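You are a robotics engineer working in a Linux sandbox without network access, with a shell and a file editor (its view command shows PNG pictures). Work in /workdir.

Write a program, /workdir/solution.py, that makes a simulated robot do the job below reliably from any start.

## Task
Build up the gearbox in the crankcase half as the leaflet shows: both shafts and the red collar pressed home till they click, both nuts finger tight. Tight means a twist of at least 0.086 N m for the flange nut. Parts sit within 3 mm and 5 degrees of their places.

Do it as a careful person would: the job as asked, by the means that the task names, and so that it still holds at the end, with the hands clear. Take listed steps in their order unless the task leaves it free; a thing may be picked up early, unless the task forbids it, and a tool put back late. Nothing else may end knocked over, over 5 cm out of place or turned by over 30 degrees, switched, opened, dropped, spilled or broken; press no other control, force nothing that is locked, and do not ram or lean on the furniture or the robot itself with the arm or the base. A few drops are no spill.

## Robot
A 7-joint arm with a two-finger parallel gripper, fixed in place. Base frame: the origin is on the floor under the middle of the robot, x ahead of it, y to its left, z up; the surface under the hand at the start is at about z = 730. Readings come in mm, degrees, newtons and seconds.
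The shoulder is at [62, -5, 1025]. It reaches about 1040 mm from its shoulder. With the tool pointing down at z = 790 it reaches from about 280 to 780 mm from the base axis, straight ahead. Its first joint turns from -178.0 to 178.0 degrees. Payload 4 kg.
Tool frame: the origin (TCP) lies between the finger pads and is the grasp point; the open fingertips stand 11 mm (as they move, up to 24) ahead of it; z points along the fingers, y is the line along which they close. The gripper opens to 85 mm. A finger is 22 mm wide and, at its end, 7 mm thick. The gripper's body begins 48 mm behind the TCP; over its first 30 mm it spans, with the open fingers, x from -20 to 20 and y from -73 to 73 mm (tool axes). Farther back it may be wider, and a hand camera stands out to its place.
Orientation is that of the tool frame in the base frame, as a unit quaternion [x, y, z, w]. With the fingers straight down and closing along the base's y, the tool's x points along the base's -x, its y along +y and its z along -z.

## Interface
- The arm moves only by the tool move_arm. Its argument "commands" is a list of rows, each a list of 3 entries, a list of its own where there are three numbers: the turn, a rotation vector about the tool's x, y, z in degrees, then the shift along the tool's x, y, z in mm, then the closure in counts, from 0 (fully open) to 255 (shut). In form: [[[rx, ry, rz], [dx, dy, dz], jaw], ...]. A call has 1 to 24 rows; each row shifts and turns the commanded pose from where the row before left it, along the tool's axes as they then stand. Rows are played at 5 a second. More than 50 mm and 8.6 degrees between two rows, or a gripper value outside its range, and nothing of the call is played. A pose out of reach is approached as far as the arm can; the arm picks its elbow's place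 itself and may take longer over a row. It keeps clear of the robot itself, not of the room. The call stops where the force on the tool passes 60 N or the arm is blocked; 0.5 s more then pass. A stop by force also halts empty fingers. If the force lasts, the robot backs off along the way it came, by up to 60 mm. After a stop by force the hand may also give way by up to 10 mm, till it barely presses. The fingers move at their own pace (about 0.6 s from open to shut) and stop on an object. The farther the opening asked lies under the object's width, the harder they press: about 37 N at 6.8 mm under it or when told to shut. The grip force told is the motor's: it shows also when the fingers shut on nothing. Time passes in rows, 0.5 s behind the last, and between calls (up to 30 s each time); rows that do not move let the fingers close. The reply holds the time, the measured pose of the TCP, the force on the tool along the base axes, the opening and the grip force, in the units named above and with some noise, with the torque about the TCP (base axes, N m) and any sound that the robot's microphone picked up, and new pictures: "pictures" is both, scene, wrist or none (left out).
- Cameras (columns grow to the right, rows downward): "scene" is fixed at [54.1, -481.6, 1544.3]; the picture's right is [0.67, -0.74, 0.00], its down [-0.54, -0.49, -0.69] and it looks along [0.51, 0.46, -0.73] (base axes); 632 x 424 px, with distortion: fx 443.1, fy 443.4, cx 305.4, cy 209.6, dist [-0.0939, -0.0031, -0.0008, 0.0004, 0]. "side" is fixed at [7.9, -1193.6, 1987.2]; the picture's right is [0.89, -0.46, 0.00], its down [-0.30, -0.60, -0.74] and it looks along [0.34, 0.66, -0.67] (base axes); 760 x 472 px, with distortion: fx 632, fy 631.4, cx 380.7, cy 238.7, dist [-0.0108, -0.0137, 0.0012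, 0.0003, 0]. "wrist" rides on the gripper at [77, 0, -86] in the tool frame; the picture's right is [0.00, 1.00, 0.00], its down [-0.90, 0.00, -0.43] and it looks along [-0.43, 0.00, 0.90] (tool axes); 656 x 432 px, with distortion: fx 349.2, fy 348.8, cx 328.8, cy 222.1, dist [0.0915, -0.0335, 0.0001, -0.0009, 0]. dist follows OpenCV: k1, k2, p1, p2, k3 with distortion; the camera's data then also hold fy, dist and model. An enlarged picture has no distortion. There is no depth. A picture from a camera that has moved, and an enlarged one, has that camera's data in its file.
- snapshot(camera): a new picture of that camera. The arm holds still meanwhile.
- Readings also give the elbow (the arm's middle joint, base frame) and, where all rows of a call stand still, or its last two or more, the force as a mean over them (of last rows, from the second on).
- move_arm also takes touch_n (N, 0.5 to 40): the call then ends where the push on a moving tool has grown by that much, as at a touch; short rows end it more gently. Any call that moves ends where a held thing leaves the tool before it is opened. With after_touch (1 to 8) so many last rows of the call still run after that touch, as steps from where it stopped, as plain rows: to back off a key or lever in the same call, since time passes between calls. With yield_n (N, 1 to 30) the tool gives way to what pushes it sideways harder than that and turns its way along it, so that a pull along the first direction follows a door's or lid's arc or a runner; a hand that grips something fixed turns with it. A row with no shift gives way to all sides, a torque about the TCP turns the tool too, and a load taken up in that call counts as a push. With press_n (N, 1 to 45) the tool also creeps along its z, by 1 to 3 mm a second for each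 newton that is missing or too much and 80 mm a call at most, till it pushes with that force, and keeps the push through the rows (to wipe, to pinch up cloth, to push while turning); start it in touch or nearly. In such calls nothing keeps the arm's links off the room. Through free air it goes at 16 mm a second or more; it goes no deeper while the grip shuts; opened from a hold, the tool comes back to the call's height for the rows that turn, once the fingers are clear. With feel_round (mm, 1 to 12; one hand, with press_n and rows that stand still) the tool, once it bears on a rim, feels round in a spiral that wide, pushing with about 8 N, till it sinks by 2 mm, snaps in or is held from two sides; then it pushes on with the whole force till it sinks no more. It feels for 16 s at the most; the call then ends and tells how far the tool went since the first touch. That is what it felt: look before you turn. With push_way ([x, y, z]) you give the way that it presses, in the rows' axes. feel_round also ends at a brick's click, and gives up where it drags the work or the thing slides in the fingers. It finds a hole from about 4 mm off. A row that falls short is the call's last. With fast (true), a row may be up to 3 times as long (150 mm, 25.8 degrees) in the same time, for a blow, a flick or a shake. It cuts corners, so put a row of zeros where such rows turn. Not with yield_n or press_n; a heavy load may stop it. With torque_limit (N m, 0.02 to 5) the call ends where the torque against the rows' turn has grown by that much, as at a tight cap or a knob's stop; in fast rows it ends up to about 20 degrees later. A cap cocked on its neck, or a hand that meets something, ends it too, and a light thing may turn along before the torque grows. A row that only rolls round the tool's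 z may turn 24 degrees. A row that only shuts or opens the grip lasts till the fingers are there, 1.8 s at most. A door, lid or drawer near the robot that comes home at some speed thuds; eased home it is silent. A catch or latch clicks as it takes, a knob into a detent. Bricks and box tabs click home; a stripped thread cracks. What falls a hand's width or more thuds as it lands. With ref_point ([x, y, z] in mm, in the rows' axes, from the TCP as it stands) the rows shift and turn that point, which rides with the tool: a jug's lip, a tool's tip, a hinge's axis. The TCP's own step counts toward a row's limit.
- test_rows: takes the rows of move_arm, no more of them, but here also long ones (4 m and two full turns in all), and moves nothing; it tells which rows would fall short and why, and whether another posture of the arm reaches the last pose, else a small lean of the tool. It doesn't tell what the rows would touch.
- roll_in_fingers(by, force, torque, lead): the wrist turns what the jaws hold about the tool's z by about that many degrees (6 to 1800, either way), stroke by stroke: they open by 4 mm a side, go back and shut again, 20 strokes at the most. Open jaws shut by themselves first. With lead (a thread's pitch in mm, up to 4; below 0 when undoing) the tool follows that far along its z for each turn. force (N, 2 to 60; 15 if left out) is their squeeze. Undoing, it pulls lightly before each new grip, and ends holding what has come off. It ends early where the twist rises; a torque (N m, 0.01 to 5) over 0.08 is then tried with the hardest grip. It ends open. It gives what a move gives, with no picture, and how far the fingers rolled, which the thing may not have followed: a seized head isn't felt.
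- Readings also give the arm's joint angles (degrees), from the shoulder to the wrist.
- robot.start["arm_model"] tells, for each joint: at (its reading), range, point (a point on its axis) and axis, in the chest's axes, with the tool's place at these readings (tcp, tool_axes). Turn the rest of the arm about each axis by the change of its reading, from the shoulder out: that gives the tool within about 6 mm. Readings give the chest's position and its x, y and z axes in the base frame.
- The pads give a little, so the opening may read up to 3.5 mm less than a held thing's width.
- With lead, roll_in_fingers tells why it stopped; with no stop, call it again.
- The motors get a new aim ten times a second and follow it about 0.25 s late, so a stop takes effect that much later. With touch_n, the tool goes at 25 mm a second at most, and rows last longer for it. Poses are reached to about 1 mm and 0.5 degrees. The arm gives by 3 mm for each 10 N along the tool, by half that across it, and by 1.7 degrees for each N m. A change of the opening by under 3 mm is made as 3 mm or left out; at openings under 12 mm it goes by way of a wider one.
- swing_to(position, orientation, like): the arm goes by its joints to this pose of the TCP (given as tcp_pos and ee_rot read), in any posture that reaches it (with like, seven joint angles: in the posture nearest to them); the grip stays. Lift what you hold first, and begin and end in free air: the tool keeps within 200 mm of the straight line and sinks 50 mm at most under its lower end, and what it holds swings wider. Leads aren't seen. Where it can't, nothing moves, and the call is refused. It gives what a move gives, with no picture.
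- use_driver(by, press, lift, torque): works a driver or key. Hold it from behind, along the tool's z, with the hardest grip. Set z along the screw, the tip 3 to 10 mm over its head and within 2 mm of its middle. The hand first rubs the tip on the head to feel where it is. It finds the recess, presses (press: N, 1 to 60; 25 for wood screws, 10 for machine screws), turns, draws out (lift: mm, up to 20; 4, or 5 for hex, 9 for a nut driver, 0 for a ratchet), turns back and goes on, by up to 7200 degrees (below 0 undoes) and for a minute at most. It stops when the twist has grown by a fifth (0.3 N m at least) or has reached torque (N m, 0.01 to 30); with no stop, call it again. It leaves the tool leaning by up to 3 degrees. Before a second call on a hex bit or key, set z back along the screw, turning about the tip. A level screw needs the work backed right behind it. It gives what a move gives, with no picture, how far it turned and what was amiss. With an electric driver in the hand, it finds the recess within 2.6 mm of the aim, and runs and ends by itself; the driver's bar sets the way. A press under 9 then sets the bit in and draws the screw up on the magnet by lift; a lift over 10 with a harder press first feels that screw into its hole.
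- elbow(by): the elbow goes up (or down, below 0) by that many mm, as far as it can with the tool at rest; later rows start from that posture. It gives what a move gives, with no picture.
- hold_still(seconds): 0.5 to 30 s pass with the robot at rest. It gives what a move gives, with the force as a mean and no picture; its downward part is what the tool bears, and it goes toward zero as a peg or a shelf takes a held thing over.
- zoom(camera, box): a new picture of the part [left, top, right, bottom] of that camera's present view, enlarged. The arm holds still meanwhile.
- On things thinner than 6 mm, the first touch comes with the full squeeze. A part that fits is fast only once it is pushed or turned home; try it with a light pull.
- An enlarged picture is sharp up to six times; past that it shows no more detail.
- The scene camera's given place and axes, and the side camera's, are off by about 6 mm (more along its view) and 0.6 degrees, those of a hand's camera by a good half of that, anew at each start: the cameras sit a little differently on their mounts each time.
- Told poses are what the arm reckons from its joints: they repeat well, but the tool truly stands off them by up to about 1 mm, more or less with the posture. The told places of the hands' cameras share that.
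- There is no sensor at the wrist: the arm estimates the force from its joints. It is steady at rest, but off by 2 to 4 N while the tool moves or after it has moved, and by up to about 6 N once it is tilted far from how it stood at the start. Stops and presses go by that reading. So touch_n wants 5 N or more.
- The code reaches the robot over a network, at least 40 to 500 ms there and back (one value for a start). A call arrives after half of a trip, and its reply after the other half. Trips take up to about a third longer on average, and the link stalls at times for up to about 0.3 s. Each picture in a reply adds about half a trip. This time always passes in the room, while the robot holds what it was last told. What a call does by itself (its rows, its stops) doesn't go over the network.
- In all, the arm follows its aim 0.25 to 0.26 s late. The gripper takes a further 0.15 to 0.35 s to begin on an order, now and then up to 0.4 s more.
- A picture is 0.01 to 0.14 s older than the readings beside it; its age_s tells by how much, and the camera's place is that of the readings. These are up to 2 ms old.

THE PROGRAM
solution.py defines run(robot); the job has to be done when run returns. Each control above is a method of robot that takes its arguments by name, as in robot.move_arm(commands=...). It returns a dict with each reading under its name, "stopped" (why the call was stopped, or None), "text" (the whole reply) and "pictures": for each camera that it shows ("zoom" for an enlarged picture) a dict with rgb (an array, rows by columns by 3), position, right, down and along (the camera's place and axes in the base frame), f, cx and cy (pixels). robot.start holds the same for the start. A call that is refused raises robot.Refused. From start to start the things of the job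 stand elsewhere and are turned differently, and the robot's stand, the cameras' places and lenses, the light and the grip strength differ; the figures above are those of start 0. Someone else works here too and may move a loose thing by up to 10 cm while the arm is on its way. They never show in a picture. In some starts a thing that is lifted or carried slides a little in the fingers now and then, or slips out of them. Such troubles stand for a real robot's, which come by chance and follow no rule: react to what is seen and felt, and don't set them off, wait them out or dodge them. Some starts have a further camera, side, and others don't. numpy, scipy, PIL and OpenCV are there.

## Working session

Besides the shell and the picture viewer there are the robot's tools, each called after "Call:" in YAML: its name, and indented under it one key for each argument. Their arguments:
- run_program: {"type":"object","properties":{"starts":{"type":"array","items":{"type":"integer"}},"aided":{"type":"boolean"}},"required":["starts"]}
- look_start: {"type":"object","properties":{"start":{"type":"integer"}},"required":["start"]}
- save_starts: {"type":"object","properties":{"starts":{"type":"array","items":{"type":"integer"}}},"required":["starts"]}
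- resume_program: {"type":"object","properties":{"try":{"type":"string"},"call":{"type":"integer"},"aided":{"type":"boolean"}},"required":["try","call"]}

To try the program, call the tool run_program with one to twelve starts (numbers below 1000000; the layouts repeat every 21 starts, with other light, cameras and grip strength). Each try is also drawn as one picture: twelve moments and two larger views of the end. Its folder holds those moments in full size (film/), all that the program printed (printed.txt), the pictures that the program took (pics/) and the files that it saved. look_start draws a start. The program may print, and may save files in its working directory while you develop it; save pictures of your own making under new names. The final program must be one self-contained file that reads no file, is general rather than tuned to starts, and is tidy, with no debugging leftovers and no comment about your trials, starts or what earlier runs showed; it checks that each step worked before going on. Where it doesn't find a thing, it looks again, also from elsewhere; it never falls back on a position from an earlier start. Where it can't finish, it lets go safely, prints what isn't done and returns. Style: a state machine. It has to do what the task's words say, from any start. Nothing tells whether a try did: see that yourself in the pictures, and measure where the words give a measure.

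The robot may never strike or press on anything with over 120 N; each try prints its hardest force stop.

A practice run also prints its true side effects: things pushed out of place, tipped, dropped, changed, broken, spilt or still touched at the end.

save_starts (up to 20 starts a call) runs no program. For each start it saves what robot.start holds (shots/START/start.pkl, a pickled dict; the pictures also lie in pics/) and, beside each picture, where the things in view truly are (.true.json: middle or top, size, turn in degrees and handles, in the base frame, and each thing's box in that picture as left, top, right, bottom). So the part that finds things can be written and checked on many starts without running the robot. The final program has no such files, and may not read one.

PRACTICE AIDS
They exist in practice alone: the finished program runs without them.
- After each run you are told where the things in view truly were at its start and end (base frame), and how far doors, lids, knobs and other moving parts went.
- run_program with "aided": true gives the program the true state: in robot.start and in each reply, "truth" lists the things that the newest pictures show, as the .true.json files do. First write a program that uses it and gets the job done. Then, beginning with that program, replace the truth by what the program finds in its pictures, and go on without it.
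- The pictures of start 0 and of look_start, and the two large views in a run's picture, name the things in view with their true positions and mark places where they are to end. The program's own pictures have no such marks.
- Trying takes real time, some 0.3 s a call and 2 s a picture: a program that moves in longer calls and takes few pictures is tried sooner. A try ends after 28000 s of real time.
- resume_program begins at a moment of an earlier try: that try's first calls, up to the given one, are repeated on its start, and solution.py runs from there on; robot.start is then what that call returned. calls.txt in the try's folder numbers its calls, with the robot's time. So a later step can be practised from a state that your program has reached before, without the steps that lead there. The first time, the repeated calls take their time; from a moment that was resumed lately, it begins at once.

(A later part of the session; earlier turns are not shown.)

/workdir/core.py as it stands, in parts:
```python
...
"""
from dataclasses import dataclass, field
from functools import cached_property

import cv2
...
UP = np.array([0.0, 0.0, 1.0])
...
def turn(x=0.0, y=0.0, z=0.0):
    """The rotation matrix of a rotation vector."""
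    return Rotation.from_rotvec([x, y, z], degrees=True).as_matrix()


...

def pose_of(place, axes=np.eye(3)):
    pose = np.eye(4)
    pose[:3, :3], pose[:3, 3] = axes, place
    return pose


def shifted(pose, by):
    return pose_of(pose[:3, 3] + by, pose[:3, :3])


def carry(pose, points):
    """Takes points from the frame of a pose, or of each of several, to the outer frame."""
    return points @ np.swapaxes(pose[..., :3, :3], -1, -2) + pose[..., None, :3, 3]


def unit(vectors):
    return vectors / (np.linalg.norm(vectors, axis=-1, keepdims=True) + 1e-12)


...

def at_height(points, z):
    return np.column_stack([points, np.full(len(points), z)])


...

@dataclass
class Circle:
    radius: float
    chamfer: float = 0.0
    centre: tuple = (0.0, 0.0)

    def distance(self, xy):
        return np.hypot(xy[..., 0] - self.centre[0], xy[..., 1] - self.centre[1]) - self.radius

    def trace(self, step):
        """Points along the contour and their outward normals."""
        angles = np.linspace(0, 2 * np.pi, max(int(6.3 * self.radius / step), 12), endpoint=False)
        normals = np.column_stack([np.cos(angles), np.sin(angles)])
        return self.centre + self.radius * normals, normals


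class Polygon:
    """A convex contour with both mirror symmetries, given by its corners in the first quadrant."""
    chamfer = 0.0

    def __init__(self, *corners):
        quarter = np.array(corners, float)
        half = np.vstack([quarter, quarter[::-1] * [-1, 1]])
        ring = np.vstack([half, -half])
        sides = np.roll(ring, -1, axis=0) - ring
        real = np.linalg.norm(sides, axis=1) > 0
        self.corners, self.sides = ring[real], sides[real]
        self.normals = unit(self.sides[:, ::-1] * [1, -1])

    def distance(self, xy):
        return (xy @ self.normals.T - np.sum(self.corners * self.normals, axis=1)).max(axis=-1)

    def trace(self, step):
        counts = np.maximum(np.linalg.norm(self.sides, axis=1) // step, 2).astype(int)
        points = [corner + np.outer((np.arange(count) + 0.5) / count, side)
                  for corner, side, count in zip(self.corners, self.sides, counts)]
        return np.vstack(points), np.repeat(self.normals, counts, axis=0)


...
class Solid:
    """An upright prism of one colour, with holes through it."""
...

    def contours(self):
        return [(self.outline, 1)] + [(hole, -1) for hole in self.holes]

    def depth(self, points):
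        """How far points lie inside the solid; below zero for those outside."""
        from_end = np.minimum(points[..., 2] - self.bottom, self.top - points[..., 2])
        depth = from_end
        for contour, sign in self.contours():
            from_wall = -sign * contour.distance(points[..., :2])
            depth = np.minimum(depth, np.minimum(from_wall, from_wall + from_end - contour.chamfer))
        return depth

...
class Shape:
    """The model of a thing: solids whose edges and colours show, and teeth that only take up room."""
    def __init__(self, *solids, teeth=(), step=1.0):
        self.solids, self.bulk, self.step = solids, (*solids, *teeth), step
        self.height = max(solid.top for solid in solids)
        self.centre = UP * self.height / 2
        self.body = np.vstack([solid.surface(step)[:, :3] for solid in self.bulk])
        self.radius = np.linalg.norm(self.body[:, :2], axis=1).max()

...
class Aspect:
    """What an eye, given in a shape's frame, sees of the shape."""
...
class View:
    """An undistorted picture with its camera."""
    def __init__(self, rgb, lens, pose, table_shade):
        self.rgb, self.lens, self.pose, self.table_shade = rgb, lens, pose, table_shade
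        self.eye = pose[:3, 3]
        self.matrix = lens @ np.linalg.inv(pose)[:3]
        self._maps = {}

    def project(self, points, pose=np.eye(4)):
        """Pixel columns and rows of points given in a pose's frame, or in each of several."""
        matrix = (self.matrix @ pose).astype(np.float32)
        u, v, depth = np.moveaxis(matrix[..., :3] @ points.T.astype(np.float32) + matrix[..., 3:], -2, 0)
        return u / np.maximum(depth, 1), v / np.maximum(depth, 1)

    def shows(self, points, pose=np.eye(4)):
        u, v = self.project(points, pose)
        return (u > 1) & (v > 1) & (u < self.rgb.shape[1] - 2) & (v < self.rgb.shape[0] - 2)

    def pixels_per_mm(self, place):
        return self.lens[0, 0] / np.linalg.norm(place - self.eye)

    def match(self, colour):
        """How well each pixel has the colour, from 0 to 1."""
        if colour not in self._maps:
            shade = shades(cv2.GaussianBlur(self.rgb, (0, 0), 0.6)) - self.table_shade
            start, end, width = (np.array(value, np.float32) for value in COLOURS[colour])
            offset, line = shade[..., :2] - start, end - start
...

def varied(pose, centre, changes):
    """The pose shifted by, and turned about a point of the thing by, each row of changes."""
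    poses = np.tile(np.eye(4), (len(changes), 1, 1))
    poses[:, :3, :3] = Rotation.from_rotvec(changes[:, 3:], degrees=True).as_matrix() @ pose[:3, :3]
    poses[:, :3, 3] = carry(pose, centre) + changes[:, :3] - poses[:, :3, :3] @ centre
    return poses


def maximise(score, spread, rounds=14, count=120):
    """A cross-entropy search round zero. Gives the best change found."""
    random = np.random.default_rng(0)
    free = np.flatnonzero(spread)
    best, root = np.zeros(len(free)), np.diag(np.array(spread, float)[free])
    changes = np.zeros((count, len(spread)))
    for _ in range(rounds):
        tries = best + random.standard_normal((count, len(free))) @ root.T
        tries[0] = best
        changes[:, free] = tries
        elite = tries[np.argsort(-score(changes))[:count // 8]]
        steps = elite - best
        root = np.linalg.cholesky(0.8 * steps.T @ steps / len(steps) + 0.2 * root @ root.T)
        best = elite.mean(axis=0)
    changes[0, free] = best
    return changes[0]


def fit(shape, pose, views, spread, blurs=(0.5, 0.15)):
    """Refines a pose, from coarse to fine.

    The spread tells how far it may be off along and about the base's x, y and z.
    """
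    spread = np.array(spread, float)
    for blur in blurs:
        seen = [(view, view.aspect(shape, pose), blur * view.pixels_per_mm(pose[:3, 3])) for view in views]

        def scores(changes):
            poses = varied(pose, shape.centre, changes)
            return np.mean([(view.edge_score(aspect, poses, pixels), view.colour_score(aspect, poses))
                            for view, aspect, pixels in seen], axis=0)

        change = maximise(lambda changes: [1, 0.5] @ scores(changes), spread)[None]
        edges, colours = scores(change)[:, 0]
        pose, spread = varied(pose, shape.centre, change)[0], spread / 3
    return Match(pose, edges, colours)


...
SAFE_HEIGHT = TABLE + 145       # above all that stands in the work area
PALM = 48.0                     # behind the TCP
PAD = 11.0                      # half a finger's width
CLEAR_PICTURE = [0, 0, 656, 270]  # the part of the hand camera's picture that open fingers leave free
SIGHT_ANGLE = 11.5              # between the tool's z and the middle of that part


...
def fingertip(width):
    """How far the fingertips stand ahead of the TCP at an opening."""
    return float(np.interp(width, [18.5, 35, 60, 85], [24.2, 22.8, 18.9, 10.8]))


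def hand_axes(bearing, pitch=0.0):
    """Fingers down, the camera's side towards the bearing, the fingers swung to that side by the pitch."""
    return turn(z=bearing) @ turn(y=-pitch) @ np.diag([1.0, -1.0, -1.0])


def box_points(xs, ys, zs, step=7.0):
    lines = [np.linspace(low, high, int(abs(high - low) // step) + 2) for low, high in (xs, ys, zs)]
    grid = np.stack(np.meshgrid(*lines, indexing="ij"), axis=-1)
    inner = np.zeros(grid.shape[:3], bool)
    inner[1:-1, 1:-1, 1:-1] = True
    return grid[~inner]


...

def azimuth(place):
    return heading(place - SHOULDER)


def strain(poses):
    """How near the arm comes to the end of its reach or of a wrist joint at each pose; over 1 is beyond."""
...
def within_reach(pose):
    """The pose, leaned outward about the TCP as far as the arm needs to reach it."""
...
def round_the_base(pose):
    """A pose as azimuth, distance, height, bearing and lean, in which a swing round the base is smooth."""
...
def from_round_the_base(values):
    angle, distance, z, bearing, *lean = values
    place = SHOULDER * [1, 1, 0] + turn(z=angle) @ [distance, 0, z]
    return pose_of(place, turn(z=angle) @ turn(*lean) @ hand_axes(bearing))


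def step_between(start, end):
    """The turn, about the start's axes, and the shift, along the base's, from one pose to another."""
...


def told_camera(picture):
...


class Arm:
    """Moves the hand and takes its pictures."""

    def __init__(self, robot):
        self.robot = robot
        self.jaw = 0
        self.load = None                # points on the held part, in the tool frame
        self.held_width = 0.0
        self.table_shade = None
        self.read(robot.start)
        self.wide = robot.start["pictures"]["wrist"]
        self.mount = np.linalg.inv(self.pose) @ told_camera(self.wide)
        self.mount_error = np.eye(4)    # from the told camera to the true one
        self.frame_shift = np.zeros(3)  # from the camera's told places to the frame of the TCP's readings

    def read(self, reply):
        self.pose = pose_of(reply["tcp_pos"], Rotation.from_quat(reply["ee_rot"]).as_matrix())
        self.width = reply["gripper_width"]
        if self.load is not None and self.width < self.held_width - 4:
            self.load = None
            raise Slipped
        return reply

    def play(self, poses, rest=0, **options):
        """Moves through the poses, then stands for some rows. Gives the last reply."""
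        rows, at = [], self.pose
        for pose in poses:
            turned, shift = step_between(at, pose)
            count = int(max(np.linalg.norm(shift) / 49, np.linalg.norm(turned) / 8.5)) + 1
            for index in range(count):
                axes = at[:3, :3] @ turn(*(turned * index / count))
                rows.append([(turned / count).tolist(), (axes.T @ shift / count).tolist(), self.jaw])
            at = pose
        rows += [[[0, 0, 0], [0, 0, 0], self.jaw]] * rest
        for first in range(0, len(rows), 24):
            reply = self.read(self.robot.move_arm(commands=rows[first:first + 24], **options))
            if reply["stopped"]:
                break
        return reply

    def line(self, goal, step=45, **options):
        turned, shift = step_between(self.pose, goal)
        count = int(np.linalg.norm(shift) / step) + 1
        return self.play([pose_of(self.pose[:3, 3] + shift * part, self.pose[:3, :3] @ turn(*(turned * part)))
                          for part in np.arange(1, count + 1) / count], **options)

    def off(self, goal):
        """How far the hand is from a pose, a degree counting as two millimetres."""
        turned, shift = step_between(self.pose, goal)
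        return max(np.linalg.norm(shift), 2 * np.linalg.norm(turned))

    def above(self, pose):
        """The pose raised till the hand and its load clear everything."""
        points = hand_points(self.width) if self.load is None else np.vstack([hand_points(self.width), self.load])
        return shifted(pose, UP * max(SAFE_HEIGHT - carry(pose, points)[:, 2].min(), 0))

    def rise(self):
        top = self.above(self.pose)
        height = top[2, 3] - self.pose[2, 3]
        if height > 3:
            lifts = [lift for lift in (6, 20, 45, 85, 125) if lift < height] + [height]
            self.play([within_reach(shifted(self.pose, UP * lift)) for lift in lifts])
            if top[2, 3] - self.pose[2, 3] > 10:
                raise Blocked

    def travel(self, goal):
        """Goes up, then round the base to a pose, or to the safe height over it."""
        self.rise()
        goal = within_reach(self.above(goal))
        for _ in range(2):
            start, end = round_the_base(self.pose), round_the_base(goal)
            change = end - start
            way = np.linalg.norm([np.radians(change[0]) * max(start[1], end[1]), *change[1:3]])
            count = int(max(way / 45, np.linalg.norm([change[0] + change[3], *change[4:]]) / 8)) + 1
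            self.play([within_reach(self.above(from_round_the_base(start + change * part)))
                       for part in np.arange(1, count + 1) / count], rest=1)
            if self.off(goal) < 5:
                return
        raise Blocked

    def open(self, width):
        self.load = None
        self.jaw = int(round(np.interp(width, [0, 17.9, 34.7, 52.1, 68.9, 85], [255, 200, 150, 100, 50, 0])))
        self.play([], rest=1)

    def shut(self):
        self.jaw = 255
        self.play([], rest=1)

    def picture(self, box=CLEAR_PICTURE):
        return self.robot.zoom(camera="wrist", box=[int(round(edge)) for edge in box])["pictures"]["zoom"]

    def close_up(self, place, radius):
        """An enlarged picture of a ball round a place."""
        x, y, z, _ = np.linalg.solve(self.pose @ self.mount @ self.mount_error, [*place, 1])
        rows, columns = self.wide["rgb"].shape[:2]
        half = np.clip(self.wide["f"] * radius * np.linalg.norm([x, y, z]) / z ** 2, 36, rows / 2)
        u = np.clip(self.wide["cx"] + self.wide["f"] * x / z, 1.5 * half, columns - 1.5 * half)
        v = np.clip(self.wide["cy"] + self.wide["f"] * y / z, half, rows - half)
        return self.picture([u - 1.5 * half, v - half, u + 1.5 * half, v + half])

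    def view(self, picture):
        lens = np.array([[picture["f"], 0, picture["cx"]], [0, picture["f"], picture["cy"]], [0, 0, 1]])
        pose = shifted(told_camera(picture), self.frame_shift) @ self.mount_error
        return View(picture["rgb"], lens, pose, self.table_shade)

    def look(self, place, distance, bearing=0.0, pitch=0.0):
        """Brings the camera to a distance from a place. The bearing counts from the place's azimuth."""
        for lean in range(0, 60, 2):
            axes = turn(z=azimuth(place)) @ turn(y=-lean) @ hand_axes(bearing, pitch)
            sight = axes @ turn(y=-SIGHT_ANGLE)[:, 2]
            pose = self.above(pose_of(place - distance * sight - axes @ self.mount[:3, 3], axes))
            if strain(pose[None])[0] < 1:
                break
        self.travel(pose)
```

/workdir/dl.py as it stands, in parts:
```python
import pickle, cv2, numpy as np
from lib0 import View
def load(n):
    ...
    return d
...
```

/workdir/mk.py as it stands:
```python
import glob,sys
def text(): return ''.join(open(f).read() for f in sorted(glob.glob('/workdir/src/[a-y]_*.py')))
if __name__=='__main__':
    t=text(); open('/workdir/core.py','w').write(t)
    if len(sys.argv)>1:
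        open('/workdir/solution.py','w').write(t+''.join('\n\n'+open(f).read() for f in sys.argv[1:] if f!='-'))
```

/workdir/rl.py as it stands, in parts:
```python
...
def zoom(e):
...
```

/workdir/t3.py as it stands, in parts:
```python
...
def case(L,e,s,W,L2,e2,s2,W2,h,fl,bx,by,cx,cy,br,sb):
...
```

View /workdir/my/hand.png

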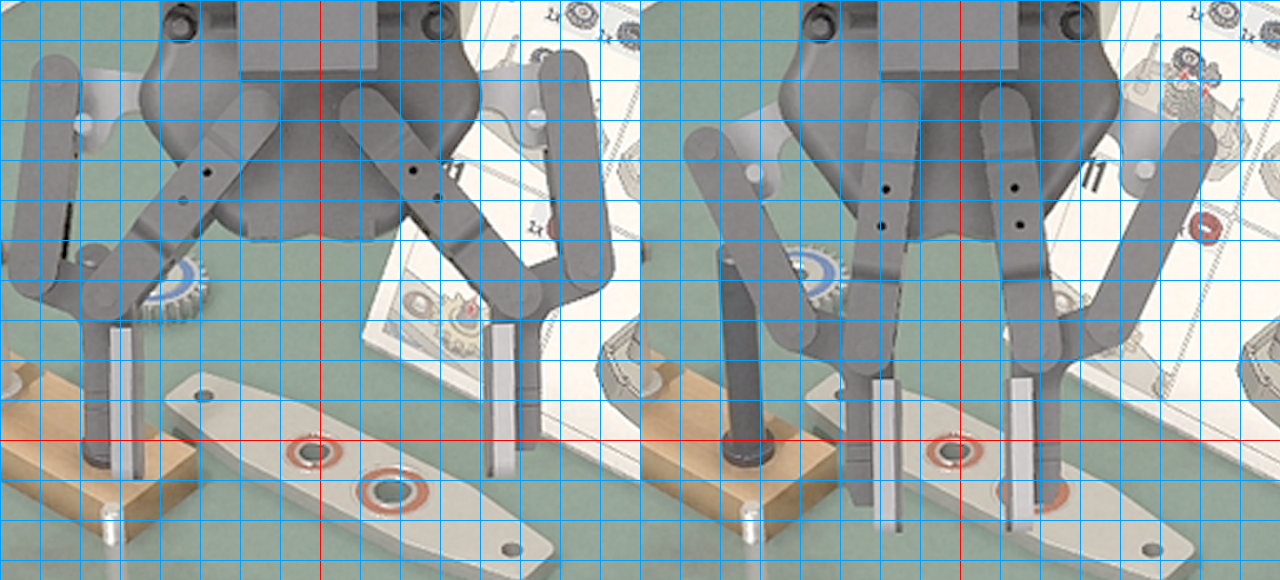

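```bash
cd /workdir; cp -r src src_v0; python3 - <<'EOF'
s=open('src/a_head.py').read()
s=s.replace("from dataclasses import dataclass, field\nfrom functools import cached_property\n","from collections import Counter\nfrom dataclasses import dataclass, field, replace\nfrom enum import Enum, auto\nfrom functools import cached_property, lru_cache\nfrom itertools import product\n")
s=s.replace('''def pose_of(place, axes=np.eye(3)):''','''def pose_of(place=(0, 0, 0), axes=np.eye(3)):''')
s=s.replace('''def at_height(''','''def wrapped(angle, period=360):
    return (angle + period / 2) % period - period / 2


def at_height(''')
open('src/a_head.py','w').write(s)

s=open('src/b_shapes.py').read()
old=s[s.index("class Polygon:"):s.index("@dataclass\nclass Solid")]
new='''@dataclass
class Polygon:
    """A convex contour with both mirror symmetries, given by its corners in the first quadrant."""
    quarter: list
    chamfer: float = 0.0
    centre: tuple = (0.0, 0.0)

    def __post_init__(self):
        quarter = np.array(self.quarter, float)
        half = np.vstack([quarter, quarter[::-1] * [-1, 1]])
        corners = np.vstack([half, -half]) + self.centre
        sides = np.roll(corners, -1, axis=0) - corners
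        real = np.linalg.norm(sides, axis=1) > 0
        self.corners, self.sides = corners[real], sides[real]
        self.normals = unit(self.sides[:, ::-1] * [1, -1])

    def distance(self, xy):
        return (xy @ self.normals.T - np.sum(self.corners * self.normals, axis=1)).max(axis=-1)

    def trace(self, step):
        counts = np.maximum(np.linalg.norm(self.sides, axis=1) // step, 2).astype(int)
        points = [corner + np.outer((np.arange(count) + 0.5) / count, side)
                  for corner, side, count in zip(self.corners, self.sides, counts)]
        return np.vstack(points), np.repeat(self.normals, counts, axis=0)


'''
s=s.replace(old,new)
s=s.replace('''    def contours(self):
''','''    def moved(self, x, z):
        outline, *holes = (replace(contour, centre=(contour.centre[0] + x, contour.centre[1]))
                           for contour, _ in self.contours())
        return Solid(self.colour, self.bottom + z, self.top + z, outline, holes)

    def contours(self):
''')
s=s.replace('''        self.solids, self.bulk, self.step = solids, (*solids, *teeth), step
''','''        self.solids, self.teeth, self.step = solids, teeth, step
''')
s=s.replace("for solid in self.bulk])","for solid in (*solids, *teeth)])")
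s=s.replace('''    def depth(self, points):
        return np.max([solid.depth(points) for solid in self.solids], axis=0)
''','''    def joined(self, other, x, z):
        """This shape with another one set in it."""
        return Shape(*self.solids, *(solid.moved(x, z) for solid in other.solids),
                     teeth=(*self.teeth, *(solid.moved(x, z) for solid in other.teeth)), step=self.step)

    def depth(self, points):
        return np.max([solid.depth(points) for solid in self.solids], axis=0)
''')
open('src/b_shapes.py','w').write(s)

s=open('src/d_vision.py').read()
s=s.replace('''        self._maps = {}

''','''        self.hidden = np.zeros(rgb.shape[:2], np.uint8)
        self._maps = {}

''')
s=s.replace('''        u, v = self.project(points, pose)
        return (u > 1) & (v > 1) & (u < self.rgb.shape[1] - 2) & (v < self.rgb.shape[0] - 2)
''','''        u, v = self.project(points, pose)
        inside = (u > 1) & (v > 1) & (u < self.rgb.shape[1] - 2) & (v < self.rgb.shape[0] - 2)
        inside[inside] = self.hidden[v[inside].astype(int), u[inside].astype(int)] == 0
        return inside

    def hide(self, points, pose):
        """Leaves out what a convex thing covers in the picture."""
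        hull = cv2.convexHull(np.column_stack(self.project(points, pose)).astype(np.int32))
        cv2.fillConvexPoly(self.hidden, hull, 1)
        cv2.polylines(self.hidden, [hull], True, 1, int(3 * self.pixels_per_mm(pose[:3, 3])) + 2)
''')
old=s[s.index("def varied("):s.index("def maximise(")]
new='''def varied(pose, centre, changes):
    """The pose shifted along its own axes, and turned about a point of the thing, by each row of changes."""
    steps = np.tile(np.eye(4), (len(changes), 1, 1))
    steps[:, :3, :3] = Rotation.from_rotvec(changes[:, 3:], degrees=True).as_matrix()
    steps[:, :3, 3] = centre + changes[:, :3] - steps[:, :3, :3] @ centre
    return pose @ steps


'''
s=s.replace(old,new)
s=s.replace("The spread tells how far it may be off along and about the base's x, y and z.","The spread tells how far it may be off along and about its own x, y and z.")
open('src/d_vision.py','w').write(s)
EOF
cat > src/c_parts.py <<'EOF'


# ---------------------------------------------------------------- the gearbox

BRIGHT, DARK, STUDS = -21, 21, (-83, 83)    # where the shafts and the studs stand along the case
BORES = {"grey": 6.35, "dark": 7.85}        # of what goes on the shaft of that steel


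@dataclass(eq=False)
class Part:
    name: str
    shape: Shape
    width: float                # between the pads
    hold: tuple                 # the stretch of its side, from the underside up, that the pads may take
    reversible: bool = True     # it fits either way up


def ring(name, colour, bore, radius, height, hold_from=0):
    shape = Shape(Solid(colour, 0, height, Circle(radius, 1), [Circle(bore, 1)]))
    return Part(name, shape, 2 * radius, (hold_from, height))


def gear(colour, steel, hub, band, root, tip):
    solids = [Solid(steel, 0, 12, Circle(hub, 1), [Circle(BORES[steel], 1)]),
              Solid(colour, 0.9, 11.1, Circle(band), [Circle(hub)])]
    if root > band + 1:
        solids.append(Solid(steel, 1, 11, Circle(root), [Circle(band)]))
    shape = Shape(*solids, teeth=[Solid(steel, 1, 11, Circle(tip), [Circle(root)])], step=1.3)
    return Part(f"{colour} ringed {'dark' if steel == 'dark' else 'bright'} gear", shape, 2 * tip, (1, 11))


def shaft(name, steel, radius, shoulder, length):
    shape = Shape(Solid(steel, 0, length, Circle(radius, 1.2)),
                  Solid(steel, 10, 16, Circle(shoulder, 0.5), [Circle(radius)]))
    return Part(name, shape, 2 * radius, (length - 30, length), reversible=False)


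def bearing(x, bottom, top, *radii):
    bore, inner, outer, rim = (Circle(radius, 0, (x, 0)) for radius in radii)
    return [Solid("grey", bottom, top, inner, [bore]), Solid("red", bottom, top, outer, [inner]),
            Solid("grey", bottom, top, rim, [outer])]


def crankcase():
    hollow = Polygon([(101.6, 35.8), (65.8, 60)])
    solids = [Solid("grey", 0, 30.2, Polygon([(107.6, 39.6), (68, 65.9)]), [hollow]), Solid("grey", 0, 8, hollow),
              *bearing(BRIGHT, 8, 25.9, 6.2, 9.3, 13.6, 20.4), *bearing(DARK, 8, 25.9, 7.6, 10.4, 14, 20.4)]
    for corner in Polygon([(101.5, 37), (65.6, 60.8)]).corners:
        solids.append(Solid("grey", 0, 30.2, Circle(6.6, 0, corner)))
    for x in STUDS:
        solids += [Solid("grey", 8, 36, Circle(10.8, 0, (x, 0))), Solid("grey", 36, 114, Circle(4, 1, (x, 0)))]
    return Shape(*solids, step=1.8)


def bridge():
    holes = [Circle(radius, 0, (x, 0)) for radius, x in zip((4.6, 4.6, 13.6, 17.6), (*STUDS, BRIGHT, DARK))]
    shape = Shape(Solid("grey", 0, 10, Polygon([(97, 12.8), (45, 23)]), holes),
                  *bearing(BRIGHT, 0, 10, 6.35, 8.6, 12, 13.6), *bearing(DARK, 0, 10, 7.85, 10.9, 15.3, 17.6), step=1.5)
    return Part("bearing bridge", shape, 46, (0, 10))


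def sprocket():
    shape = Shape(Solid("brass", 0, 10, Circle(13.9, 1), [Circle(7.85, 1)]),
                  Solid("brass", 1.5, 8.5, Circle(22.1), [Circle(13.9)]),
                  teeth=[Solid("brass", 1.5, 8.5, Circle(29), [Circle(22.1)])], step=1.3)
    return Part("front sprocket", shape, 57, (1.5, 8.5))


def flange_nut():
    shape = Shape(Solid("bronze", 0, 2.7, Circle(8.5, 0.8), [Circle(4.3)]),
                  Solid("bronze", 2.7, 12, Polygon([(7.5, 0), (3.75, 6.5)]), [Circle(4.3)]), step=0.7)
    return Part("flange nut", shape, 14, (4, 12), reversible=False)


CASE = crankcase()
BLOCK = Shape(Solid("wood", 0, 22, Polygon([(60, 25)])), step=1.5)
SOCKETS = [pose_of([x, 0, 12]) for x in (-32, 32)]      # where the shafts stand in the block
DARK_SHAFT, BRIGHT_SHAFT = SHAFTS = shaft("dark shaft", "dark", 7.5, 11.5, 114), shaft("bright shaft", "grey", 6, 10, 88)
GEARS = [(gear("red", "grey", 8.85, 11.3, 11.5, 15.5), gear("red", "dark", 15.85, 20.35, 25.45, 29.5)),
         (gear("yellow", "grey", 11.85, 14.35, 14.5, 18.5), gear("yellow", "dark", 15.85, 20.35, 22.45, 26.5)),
         (gear("green", "grey", 14.35, 17.25, 17.5, 21.5), gear("green", "dark", 15.85, 19.3, 19.5, 23.5)),
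         (gear("blue", "grey", 14.35, 18.85, 21.45, 25.5), gear("blue", "dark", 12.8, 15.3, 15.5, 19.5))]
SMALL_SPACER = ring("small spacer", "bronze", 6.35, 9.5, 10)
LARGE_SPACER = ring("large spacer", "bronze", 7.85, 13, 10)
TUBE = ring("distance tube", "grey", 4.5, 10.5, 55, hold_from=28)
SEAL = ring("oil seal", "dark", 7.85, 15, 8)
COLLAR = ring("red collar", "red", 7.85, 12.5, 10)
BRIDGE, SPROCKET, NUT = bridge(), sprocket(), flange_nut()
LOOKALIKES = [(SMALL_SPACER, LARGE_SPACER, NUT), (COLLAR, GEARS[0][0]), *GEARS]


@dataclass(eq=False)
class Step:
    """A part and its place in the case. Heights are those of its underside over the table."""
    part: Part
    x: float
    mouth: float        # where it meets its shaft, stud or bore
    seat: float         # where it ends
    travel: float = 0   # the last of the way, for which it has to be pressed or screwed

    def pose(self, height, spin=0.0):
        return pose_of([self.x, 0, height], turn(z=spin))


def leaflet():
    tops = {BRIGHT: 104, DARK: 130, STUDS[0]: 114, STUDS[1]: 114}

    def onto(x, part, seat, travel=0.0):
        return Step(part, x, tops[x], seat, travel)

    return [Step(DARK_SHAFT, DARK, 25.9, 16, 1.2), Step(BRIGHT_SHAFT, BRIGHT, 25.9, 16, 1.2),
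            *(onto(x, part, 32 + 12 * level) for level, pair in enumerate(GEARS) for x, part in zip((BRIGHT, DARK), pair)),
            *(onto(x, TUBE, 36) for x in STUDS), onto(BRIGHT, SMALL_SPACER, 80), onto(DARK, LARGE_SPACER, 80),
            Step(BRIDGE, 0, tops[DARK], 91),
            onto(DARK, SEAL, 101), *(onto(x, NUT, 101, 7.3) for x in STUDS),
            onto(DARK, SPROCKET, 109),
            onto(DARK, COLLAR, 119, 1.3)]
EOF
python3 - <<'EOF'
s=open('/workdir/src/e_arm.py').read()
old=s[s.index("def box_points("):s.index("def azimuth(")]
new='''def loft(near, far, step):
    """Points on the near end and the sides of a block between two rectangles (x, x, y, y, z)."""
    near, far = np.array(near, float), np.array(far, float)
    sizes = near[1] - near[0], near[3] - near[2], near[4] - far[4]
    a, b, c = np.meshgrid(*(np.linspace(0, 1, int(size // step) + 2) for size in sizes))
    outer = (a % 1 == 0) | (b % 1 == 0) | (c == 0)
    x0, x1, y0, y1, z = (near + c[outer, None] * (far - near)).T
    return np.column_stack([x0 + a[outer] * (x1 - x0), y0 + b[outer] * (y1 - y0), z])


def finger_points(width):
    """Points on the finger on the tool's +y side and on its links."""
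    tip, half = fingertip(width), width / 2
    return np.vstack([loft((-PAD, PAD, half, half + 7.5, tip), (-PAD, PAD, half, half + 7.5, tip - 7), 8),
                      loft((-PAD, PAD, half, half + 14, tip - 7), (-PAD, PAD, half, half + 14, tip - 38), 9),
                      loft((-14, 14, half, half + 30, tip - 42), (-20, 20, 10, 72, -80), 11)])


@lru_cache
def hand_points(width):
    """Points on the fingers, the gripper's body, the wrist and the camera, in the tool frame."""
    finger = finger_points(width)
    return np.vstack([finger, finger * [1, -1, 1],
                      loft((-20, 20, -20, 20, -PALM), (-20, 20, -42, 42, -84), 9),
                      loft((-56, 40, -20, 20, -83), (-56, 40, -40, 40, -125), 14),
                      loft((-42, 80, -42, 42, -131), (-44, 60, -44, 44, -200), 20),
                      loft((64, 99, -16, 16, -81), (40, 99, -16, 16, -115), 12)])


'''
s=s.replace(old,new)
s=s.replace('''CLEAR_PICTURE = [0, 0, 656, 270]  # the part of the hand camera's picture that open fingers leave free
SIGHT_ANGLE = 11.5              # between the tool's z and the middle of that part
''','''WIDE_OPEN = 85.0
OVERVIEW = (125, 0, 530, 270)   # the middle of what open fingers leave free of the hand camera's picture
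HALVES = (0, 0, 405, 270), (251, 0, 656, 270)
SIGHT_ANGLE = 11.5              # between the tool's z and the middle of the overview
''')
old=s[s.index("class Arm:"):]
new='''class Arm:
    """Moves the hand and takes its pictures."""

    def __init__(self, robot):
        self.robot = robot
        self.jaw = 0
        self.load = None                # points on the held part, in the tool frame
        self.held_width = 0.0
        self.clicked = False
        self.table_shade = None
        self.read(robot.start)
        self.wide = robot.start["pictures"]["wrist"]
        self.mount = np.linalg.inv(self.pose) @ told_camera(self.wide)
        self.mount_error = np.eye(4)    # from the told camera to the true one
        self.frame_shift = np.zeros(3)  # from the camera's told places to the frame of the TCP's readings

    def read(self, reply):
        self.pose = pose_of(reply["tcp_pos"], Rotation.from_quat(reply["ee_rot"]).as_matrix())
        self.width = reply["gripper_width"]
        self.clicked |= "snap" in str(reply.get("heard"))
        if self.load is not None and (self.width < self.held_width - 5 or "left the tool" in str(reply["stopped"])):
            self.load = None
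            raise Slipped
        return reply

    def play(self, poses, rest=0, **options):
        """Moves through the poses, then stands for some rows. Tells why it was stopped, if it was."""
        rows, at = [], self.pose
        for pose in poses:
            turned, shift = step_between(at, pose)
            count = int(max(np.linalg.norm(shift) / 49, np.linalg.norm(turned) / 8.5)) + 1
            for index in range(count):
                axes = at[:3, :3] @ turn(*(turned * index / count))
                rows.append([(turned / count).tolist(), (axes.T @ shift / count).tolist(), self.jaw])
            at = pose
        rows += [[[0, 0, 0], [0, 0, 0], self.jaw]] * rest
        for first in range(0, len(rows), 24):
            reply = self.read(self.robot.move_arm(commands=rows[first:first + 24], **options))
            if reply["stopped"] or "out of reach" in reply["text"]:
                return reply["stopped"] or "out of reach"
        return None

    def line(self, goal, step, **options):
        """Moves straight to a pose in rows of a given length."""
        turned, shift = step_between(self.pose, goal)
        count = int(np.linalg.norm(shift) / step) + 1
        return self.play([within_reach(pose_of(self.pose[:3, 3] + shift * part, self.pose[:3, :3] @ turn(*(turned * part))))
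                          for part in np.arange(1, count + 1) / count], **options)

    def off(self, goal):
        """How far the hand is from a pose, a degree counting as two millimetres."""
        turned, shift = step_between(self.pose, goal)
        return max(np.linalg.norm(shift), 2 * np.linalg.norm(turned))

    def settle(self, goal, tolerance):
        """Corrects the hand's pose in free air."""
        for _ in range(5):
            if self.off(goal) < tolerance:
                break
            self.play([goal], rest=1)

    def approach(self, goal, gap, tolerance):
        """Comes down, ready to stop at a touch, and settles a gap above a pose."""
        near = within_reach(shifted(goal, UP * gap))
        for _ in range(2):
            self.line(near, 10, touch_n=9)
            if self.off(near) < 4:
                return self.settle(near, tolerance)
        raise Blocked

    def push(self, force, rows=4, **options):
        """Pushes straight down."""
        return self.play([], rest=rows, press_n=force, push_way=(-UP @ self.pose[:3, :3]).tolist(), **options)

    def above(self, pose):
        """The pose raised till the hand and its load clear everything."""
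        points = hand_points(round(self.width))
        if self.load is not None:
            points = np.vstack([points, self.load])
        return shifted(pose, UP * max(SAFE_HEIGHT - carry(pose, points)[:, 2].min(), 0))

    def rise(self):
        top = self.above(self.pose)
        height = top[2, 3] - self.pose[2, 3]
        if height > 3:
            lifts = [lift for lift in (3, 8, 16, 30, 55, 90, 125) if lift < height] + [height]
            self.play([within_reach(shifted(self.pose, UP * lift)) for lift in lifts])
            if top[2, 3] - self.pose[2, 3] > 10:
                raise Blocked

    def unwind(self):
        """Swings the arm into its plain posture: elbow up, wrist in the middle of its range."""
        self.rise()
        angle = np.clip(azimuth(self.pose[:3, 3]), -20, 20)
        goal = from_round_the_base([angle, 400, 1040, 0, 0, 0])
        self.read(self.robot.swing_to(position=goal[:3, 3].tolist(), like=[angle, 15, 0, 92, 0, 73, 0],
                                      orientation=Rotation.from_matrix(goal[:3, :3]).as_quat().tolist()))

    def travel(self, goal):
        """Goes up, then round the base to a pose, or to the safe height over it."""
        self.rise()
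        goal = within_reach(self.above(goal))
        for _ in range(2):
            start, end = round_the_base(self.pose), round_the_base(goal)
            change = end - start
            way = np.linalg.norm([np.radians(change[0]) * max(start[1], end[1]), *change[1:3]])
            count = int(max(way / 40, np.linalg.norm([change[0] + change[3], *change[4:]]) / 8)) + 1
            self.play([within_reach(self.above(from_round_the_base(start + change * part)))
                       for part in np.arange(1, count + 1) / count], rest=2)
            if self.off(goal) < 5:
                return
        raise Blocked

    def open(self, width):
        self.load = None
        jaw = int(round(np.interp(width, [0, 17.9, 34.7, 52.1, 68.9, WIDE_OPEN], [255, 200, 150, 100, 50, 0])))
        if jaw != self.jaw:
            self.jaw = jaw
            self.play([], rest=1)

    def picture(self, box):
        return self.robot.zoom(camera="wrist", box=[int(round(edge)) for edge in box])["pictures"]["zoom"]

    def close_up(self, place, radius):
        """An enlarged picture of a ball round a place."""
        x, y, z, _ = np.linalg.solve(self.pose @ self.mount @ self.mount_error, [*place, 1])
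        rows, columns = self.wide["rgb"].shape[:2]
        half = np.clip(self.wide["f"] * radius * np.linalg.norm([x, y, z]) / z ** 2, 36, rows / 2)
        u = np.clip(self.wide["cx"] + self.wide["f"] * x / z, 1.5 * half, columns - 1.5 * half)
        v = np.clip(self.wide["cy"] + self.wide["f"] * y / z, half, rows - half)
        return self.picture([u - 1.5 * half, v - half, u + 1.5 * half, v + half])

    def view(self, picture):
        lens = np.array([[picture["f"], 0, picture["cx"]], [0, picture["f"], picture["cy"]], [0, 0, 1]])
        pose = shifted(told_camera(picture), self.frame_shift) @ self.mount_error
        return View(picture["rgb"], lens, pose, self.table_shade)

    def past_the_fingers(self, picture):
        """A view of a picture just taken, without what the fingers and their load cover."""
        view = self.view(picture)
        for side in (1, -1):
            finger = finger_points(self.width) * [1, side, 1]
            view.hide(finger[finger[:, 2] > -PALM], self.pose)
        if self.load is not None:
            view.hide(self.load, self.pose)
        return view

    def look(self, place, distance, bearing=0.0, pitch=0.0):
        """Brings the camera to a distance from a place. The bearing counts from the place's azimuth."""
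        for lean in range(0, 60, 2):
            axes = turn(z=azimuth(place)) @ turn(y=-lean) @ hand_axes(bearing, pitch)
            sight = axes @ turn(y=-SIGHT_ANGLE)[:, 2]
            pose = self.above(pose_of(place - distance * sight - axes @ self.mount[:3, 3], axes))
            if strain(pose[None])[0] < 1:
                break
        self.travel(pose)

    def align_frames(self, poses, pictures):
        """Finds the steady offset between the readings of the TCP and of the camera from pictures taken at rest."""
        poses, told = np.array(poses), np.array([picture["position"] for picture in pictures])

        def misfit(x):
            return [*(carry(poses, x[None, :3])[:, 0] - told - [*x[3:], 0]).ravel(), *(0.01 * x[3:])]

        x = least_squares(misfit, [*self.mount[:3, 3], 0, 0]).x
        self.mount[:3, 3], self.frame_shift = x[:3], np.array([*x[3:], 0])
'''
s=s.replace(old,new)
open('/workdir/src/e_arm.py','w').write(s)
EOF
python3 mk.py; python3 -c "
import time;t=time.time()
from core import *
print(time.time()-t,len(hand_points(40)),len(CASE.body))
t=time.time();A=CASE
for s in leaflet(): A=A.joined(s.part.shape,s.x,s.seat)
print(time.time()-t,len(A.body));t=time.time();Aspect(A,np.array([70,0,260.]),400);print(time.time()-t);t=time.time();Aspect(A,np.array([70,0,260.]),400);print(time.time()-t)
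"; grep -h "out of reach\|short" runs/00*/printed.txt | cut -c1-300 | head -3
```

```text
0.538245677947998 756 25728
0.3157782554626465 48546
0.1810450553894043
0.11476826667785645
out of reach, approached as far as the arm can: row 11 (row 11: joint 6, 7 at its end (1 is at the shoulder); short by 1.0 mm and 7.0 degrees)
{'stopped': None, 'text': 'would fall short: row 8, 9, 10 (row 8: joint 7 at its end (1 is at the shoulder); short by 35.0 mm and 5.0 degrees; no clear posture reaches the last pose from here; it does with the tool turned by [0.0, -30.0, 0.0] degrees about the base axes)', 'would fall short': 'row 8
```

```bash
cd /workdir; sed -n '/^def run/,$p' runs/010_start1/solution.py | cut -c1-230 | head -60; python3 -c "
from dl import load
d=load(2); print([(e['tag'],e.get('name')) for e in d['data']][14:24]); print([ {k:type(v).__name__ for k,v in e.items()} for e in d['data'] if e['tag']=='hover'][0])"
```

```text
def run(robot):
    t0=time.time(); y=Y(robot); data=[]; T=robot.start['truth']
    def rec(tag,pic,**k): data.append(dict(tag=tag,pic=pack(pic),p=y.p,R=y.R,w=y.last['gripper_width'],q=y.last['joint angles'],**k))
    for x_,y_,yaw in ((520,-310,-90),(560,-20,-90),(560,20,-270),(520,280,-270)):
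        y.travel([x_,y_,1100],ori(yaw)); rec('survey',robot.snapshot(camera='wrist')['pictures']['wrist'])
        for t in y.last['truth']:
            if not any(np.allclose(t['centre'],u['centre'],atol=2) for u in T): T=T+[t]
    print('survey',y.last['time_s'],time.time()-t0,y.last['joint angles'])
    case=[t for t in T if 'crank' in t['name']][0]; c=np.array(case['centre'][:2]+[756.]); cy=case['yaw']
    for yaw,back,z,tilt in ((-270,0,990,0),(-270,70,885,0),(-180,0,885,0),(-90,0,885,0),(-90,70,885,0),(-90,70,990,0),(-90,30,890,20)):
        R=ori(yaw)@Rot.from_euler('y',tilt,degrees=True).as_matrix(); p=np.array([c[0],c[1],z])-ori(yaw)[:,0]*back
        y.travel(p,R); y.go(p,R); rec('calib',y.zoomat(c,45)); 
    rec('case',robot.snapshot(camera='wrist')['pictures']['wrist'])
    print('calib',y.last['time_s'],time.time()-t0,y.last['joint angles'])
    n=0
    for t in T:
        P=np.array(t['centre'],float); w=t['size'][0]
        if w>100 or P[0]>650 or np.hypot(P[0]-61,P[1])>680 or P[1]>400: continue
        if min(np.linalg.norm(P[:2]-u['centre'][:2])-(u['size'][0]/2+(45 if u['size'][2]>20 else 0)) for u in T if u is not t)<w/2+22: continue
        n+=1
        if n>9: break
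        h=t['size'][2]; R=ori(azim(P)-120); y.j=jaw(min(85,w+14))
        y.travel([P[0],P[1],915]-R[:,0]*50,R); y.go([P[0],P[1],850]-R[:,0]*50,R); rec('look',y.zoomat(P+[0,0,h/2],w/2+15),name=t['name'],P=P)
        now=min((u for u in robot.snapshot(camera='wrist')['truth'] if u['name']==t['name']),key=lambda u:np.linalg.norm(u['centre']-P),default=t)
        if np.linalg.norm(now['centre']-P)>3: print('MOVED',t['name'],P,now); y.go([*y.p[:2],915]); continue
        z=(731.5 if h<20 else 750)+tip(w); y.go([P[0],P[1],z+40+h],R); y.go([P[0],P[1],z],R,step=25); y.grip(0); w0=y.last['gripper_width']; tg=y.last['time_s']
        def state(tag):
            rec(tag,y.zoomat(y.p+y.R@[0,0,18],38),name=t['name'],dz=z-730); r=robot.snapshot(camera='wrist')
            u=min((u for u in r['truth'] if u['name']==t['name']),key=lambda u:np.linalg.norm(u['centre']-y.p),default=None)
            if u is None: print('   ',tag,'not seen'); return False
            off=y.R.T@(u['centre']-y.p)-[0,0,z-P[2]]
            if np.linalg.norm(off)>2.2 or u['tilt']>1 or abs(y.last['gripper_width']-w0)>1: print('   SLID',tag,t['name'],off.round(1),u['tilt'],u['centre'],w0,y.last['gripper_width'],round(y.last['time_s']-tg,1))
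            return np.linalg.norm(off)<15
        y.go([P[0],P[1],925],R); ok=state('lift')
        if ok: y.travel([c[0],c[1],925],ori(cy if cy<-30 else -180)); ok=state('hover')
        if ok:
            y.travel([P[0],P[1],925],R); y.go([P[0],P[1],z+12],R); y.go([P[0],P[1],z+.3],R,step=6); y.grip(w+12)
        y.go([*y.p[:2],915]); print(t['name'],ok,y.last['time_s'],y.last['joint angles'][2])
    print('end',y.last['time_s'],time.time()-t0)
    pickle.dump(dict(data=data,T=T),open('data.pkl','wb'))
[('hover', 'yellow ringed dark gear'), ('look', 'green ringed dark gear'), ('lift', 'green ringed dark gear'), ('hover', 'green ringed dark gear'), ('look', 'large bronze spacer'), ('lift', 'large bronze spacer'), ('hover', 'large bronze spacer')]
{'tag': 'str', 'pic': 'dict', 'p': 'ndarray', 'R': 'ndarray', 'w': 'float', 'q': 'list', 'name': 'str', 'dz': 'float'}
```

```bash
cd /workdir; grep -h SLID runs/010_start*/printed.txt | cut -c1-200; cat > t11.py <<'EOF'
from tl import *
PARTS={s.part.name:s.part for s in leaflet()}
PARTS.update({'small bronze spacer':SMALL_SPACER,'large bronze spacer':LARGE_SPACER,'black oil seal':SEAL})
if __name__=='__main__':
  rows=[]
  for n in range(1,13):
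    d,P=start(n)
    for e in d['data']:
        if e['tag']!='hover': continue
        part=PARTS[e['name']]; T=pose_of(e['p'],e['R']); ih=pose_of([0,0,e['dz']],np.diag([1.,-1,-1])); p0=T@ih
        a=fit(part.shape,p0,[e['v']],[2,1,2,0,0,0],(1,.4,.15)); b=fit(part.shape,a.pose,[e['v']],[.7,.3,.7,0,4,0],(.4,.15))
        qa=np.linalg.inv(p0)@a.pose; qb=np.linalg.inv(p0)@b.pose
        rows.append([*qa[:3,3],a.edges,a.colours,*qb[:3,3],Rotation.from_matrix(qb[:3,:3]).as_rotvec(degrees=True)[1],b.edges-a.edges])
        if abs(rows[-1][8])>1.2 or a.edges<1.0 or a.colours<.6: print(n,e['name'],np.array(rows[-1]))
  rows=np.array(rows); print(len(rows)); print(np.median(rows,0)); print(rows.std(0)); print(rows.min(0))
EOF
python3 t11.py
```

```text
   SLID lift red ringed bright gear [ 1.  -0.2 -0.8] 2 [495.0, -305.0, 908.0] 31.6 31.6 1.6
   SLID hover red ringed bright gear [-59.5   2.9 170.5] 0 [583.0, -178.0, 736.0] 31.6 0.0 3.6
   SLID lift blue ringed dark gear [-36.1 -81.4 171.2] 0 [493.0, -323.0, 736.0] 0.0 0.0 1.4
   SLID hover small bronze spacer [-1.9  1.4 -0.5] 0 [640.0, 6.0, 906.0] 18.7 18.7 3.5
   SLID hover distance tube [-2.   1.1 -0.2] 1 [640.0, 7.0, 908.0] 20.7 20.7 3.9
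   SLID lift red ringed bright gear [ 0.9 -0.6 -0.5] 2 [399.0, -323.0, 907.0] 31.2 31.2 1.4
   SLID hover red ringed bright gear [-0.5 -0.6  0.2] 2 [597.0, -64.0, 907.0] 31.2 31.2 3.7
   SLID lift red ringed dark gear [  1.2   0.2 175. ] 0 [554.0, 310.0, 736.0] 59.3 39.3 1.5
   SLID lift yellow ringed dark gear [ 96.7   6.8 171.2] 0 [534.0, -218.0, 736.0] 0.0 0.0 1.3
   SLID hover distance tube [ -8.9 -10.9 124.3] 0 [588.0, -55.0, 783.0] 20.8 0.0 4.2
   SLID lift blue ringed bright gear [1.4 2.6 0.3] 0 [555.0, 254.0, 909.0] 51.2 51.2 1.4
   SLID hover blue ringed bright gear [-0.9  2.7  0.1] 0 [623.0, 14.0, 908.0] 51.2 51.2 3.6
   SLID lift black oil seal [-0.2  1.3 -0.1] 2 [505.0, -270.0, 904.0] 29.7 29.7 1.4
   SLID hover black oil seal [-1.8  1.9 -1. ] 2 [621.0, 11.0, 903.0] 29.7 29.7 4.0
   SLID hover black oil seal [ 2.  -1.5  0. ] 1 [621.0, -13.0, 904.0] 29.5 29.5 3.9
   SLID hover red ringed dark gear [-2.7 -1.1  0.1] 0 [620.0, 129.0, 912.0] 59.2 59.2 4.7
   SLID hover small bronze spacer [-1.8 -2.4 -2.3] 0 [621.0, 131.0, 906.0] 18.3 18.3 4.7
   SLID hover distance tube [-1.9 -1.8  0.1] 0 [622.0, 129.0, 907.0] 20.3 20.3 4.8
   SLID hover black oil seal [-1.4 -2.3  0.3] 1 [624.0, 130.0, 905.0] 29.3 29.3 4.1
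   SLID hover blue ringed bright gear [-1.1 -2.  -0.2] 1 [590.0, -144.0, 908.0] 51.2 51.2 4.3
9 distance tube [-0.05  0.1  -0.65  0.95  0.92  1.13  0.01 -0.13 -0.7  -0.  ]
10 red ringed bright gear [-16.71  -2.13 -13.47   0.35   0.   -14.9   -2.19 -11.63  -4.23  -0.01]
10 distance tube [-2.47 -0.2  -1.43  0.99  0.87 -2.11 -0.24 -0.67  0.31 -0.  ]
12 red ringed bright gear [-0.94 -0.25 -0.15  0.95  0.88 -1.45 -0.28 -0.68  0.51 -0.  ]
12 distance tube [-3.17  3.54 -0.93  0.69  0.   -4.91  3.51 -0.86  3.23  0.04]
12 distance tube [-1.15 -0.12 -0.15  0.94  0.76 -1.18 -0.17 -0.72 -0.65  0.04]
55
[-0.83  0.02  0.31  1.2   0.96 -0.92  0.01  0.2   0.15  0.  ]
[2.39 0.66 2.03 0.22 0.19 2.25 0.66 1.79 0.81 0.01]
[-16.71  -2.13 -13.47   0.35   0.   -14.9   -2.19 -11.63  -4.23  -0.01]
```

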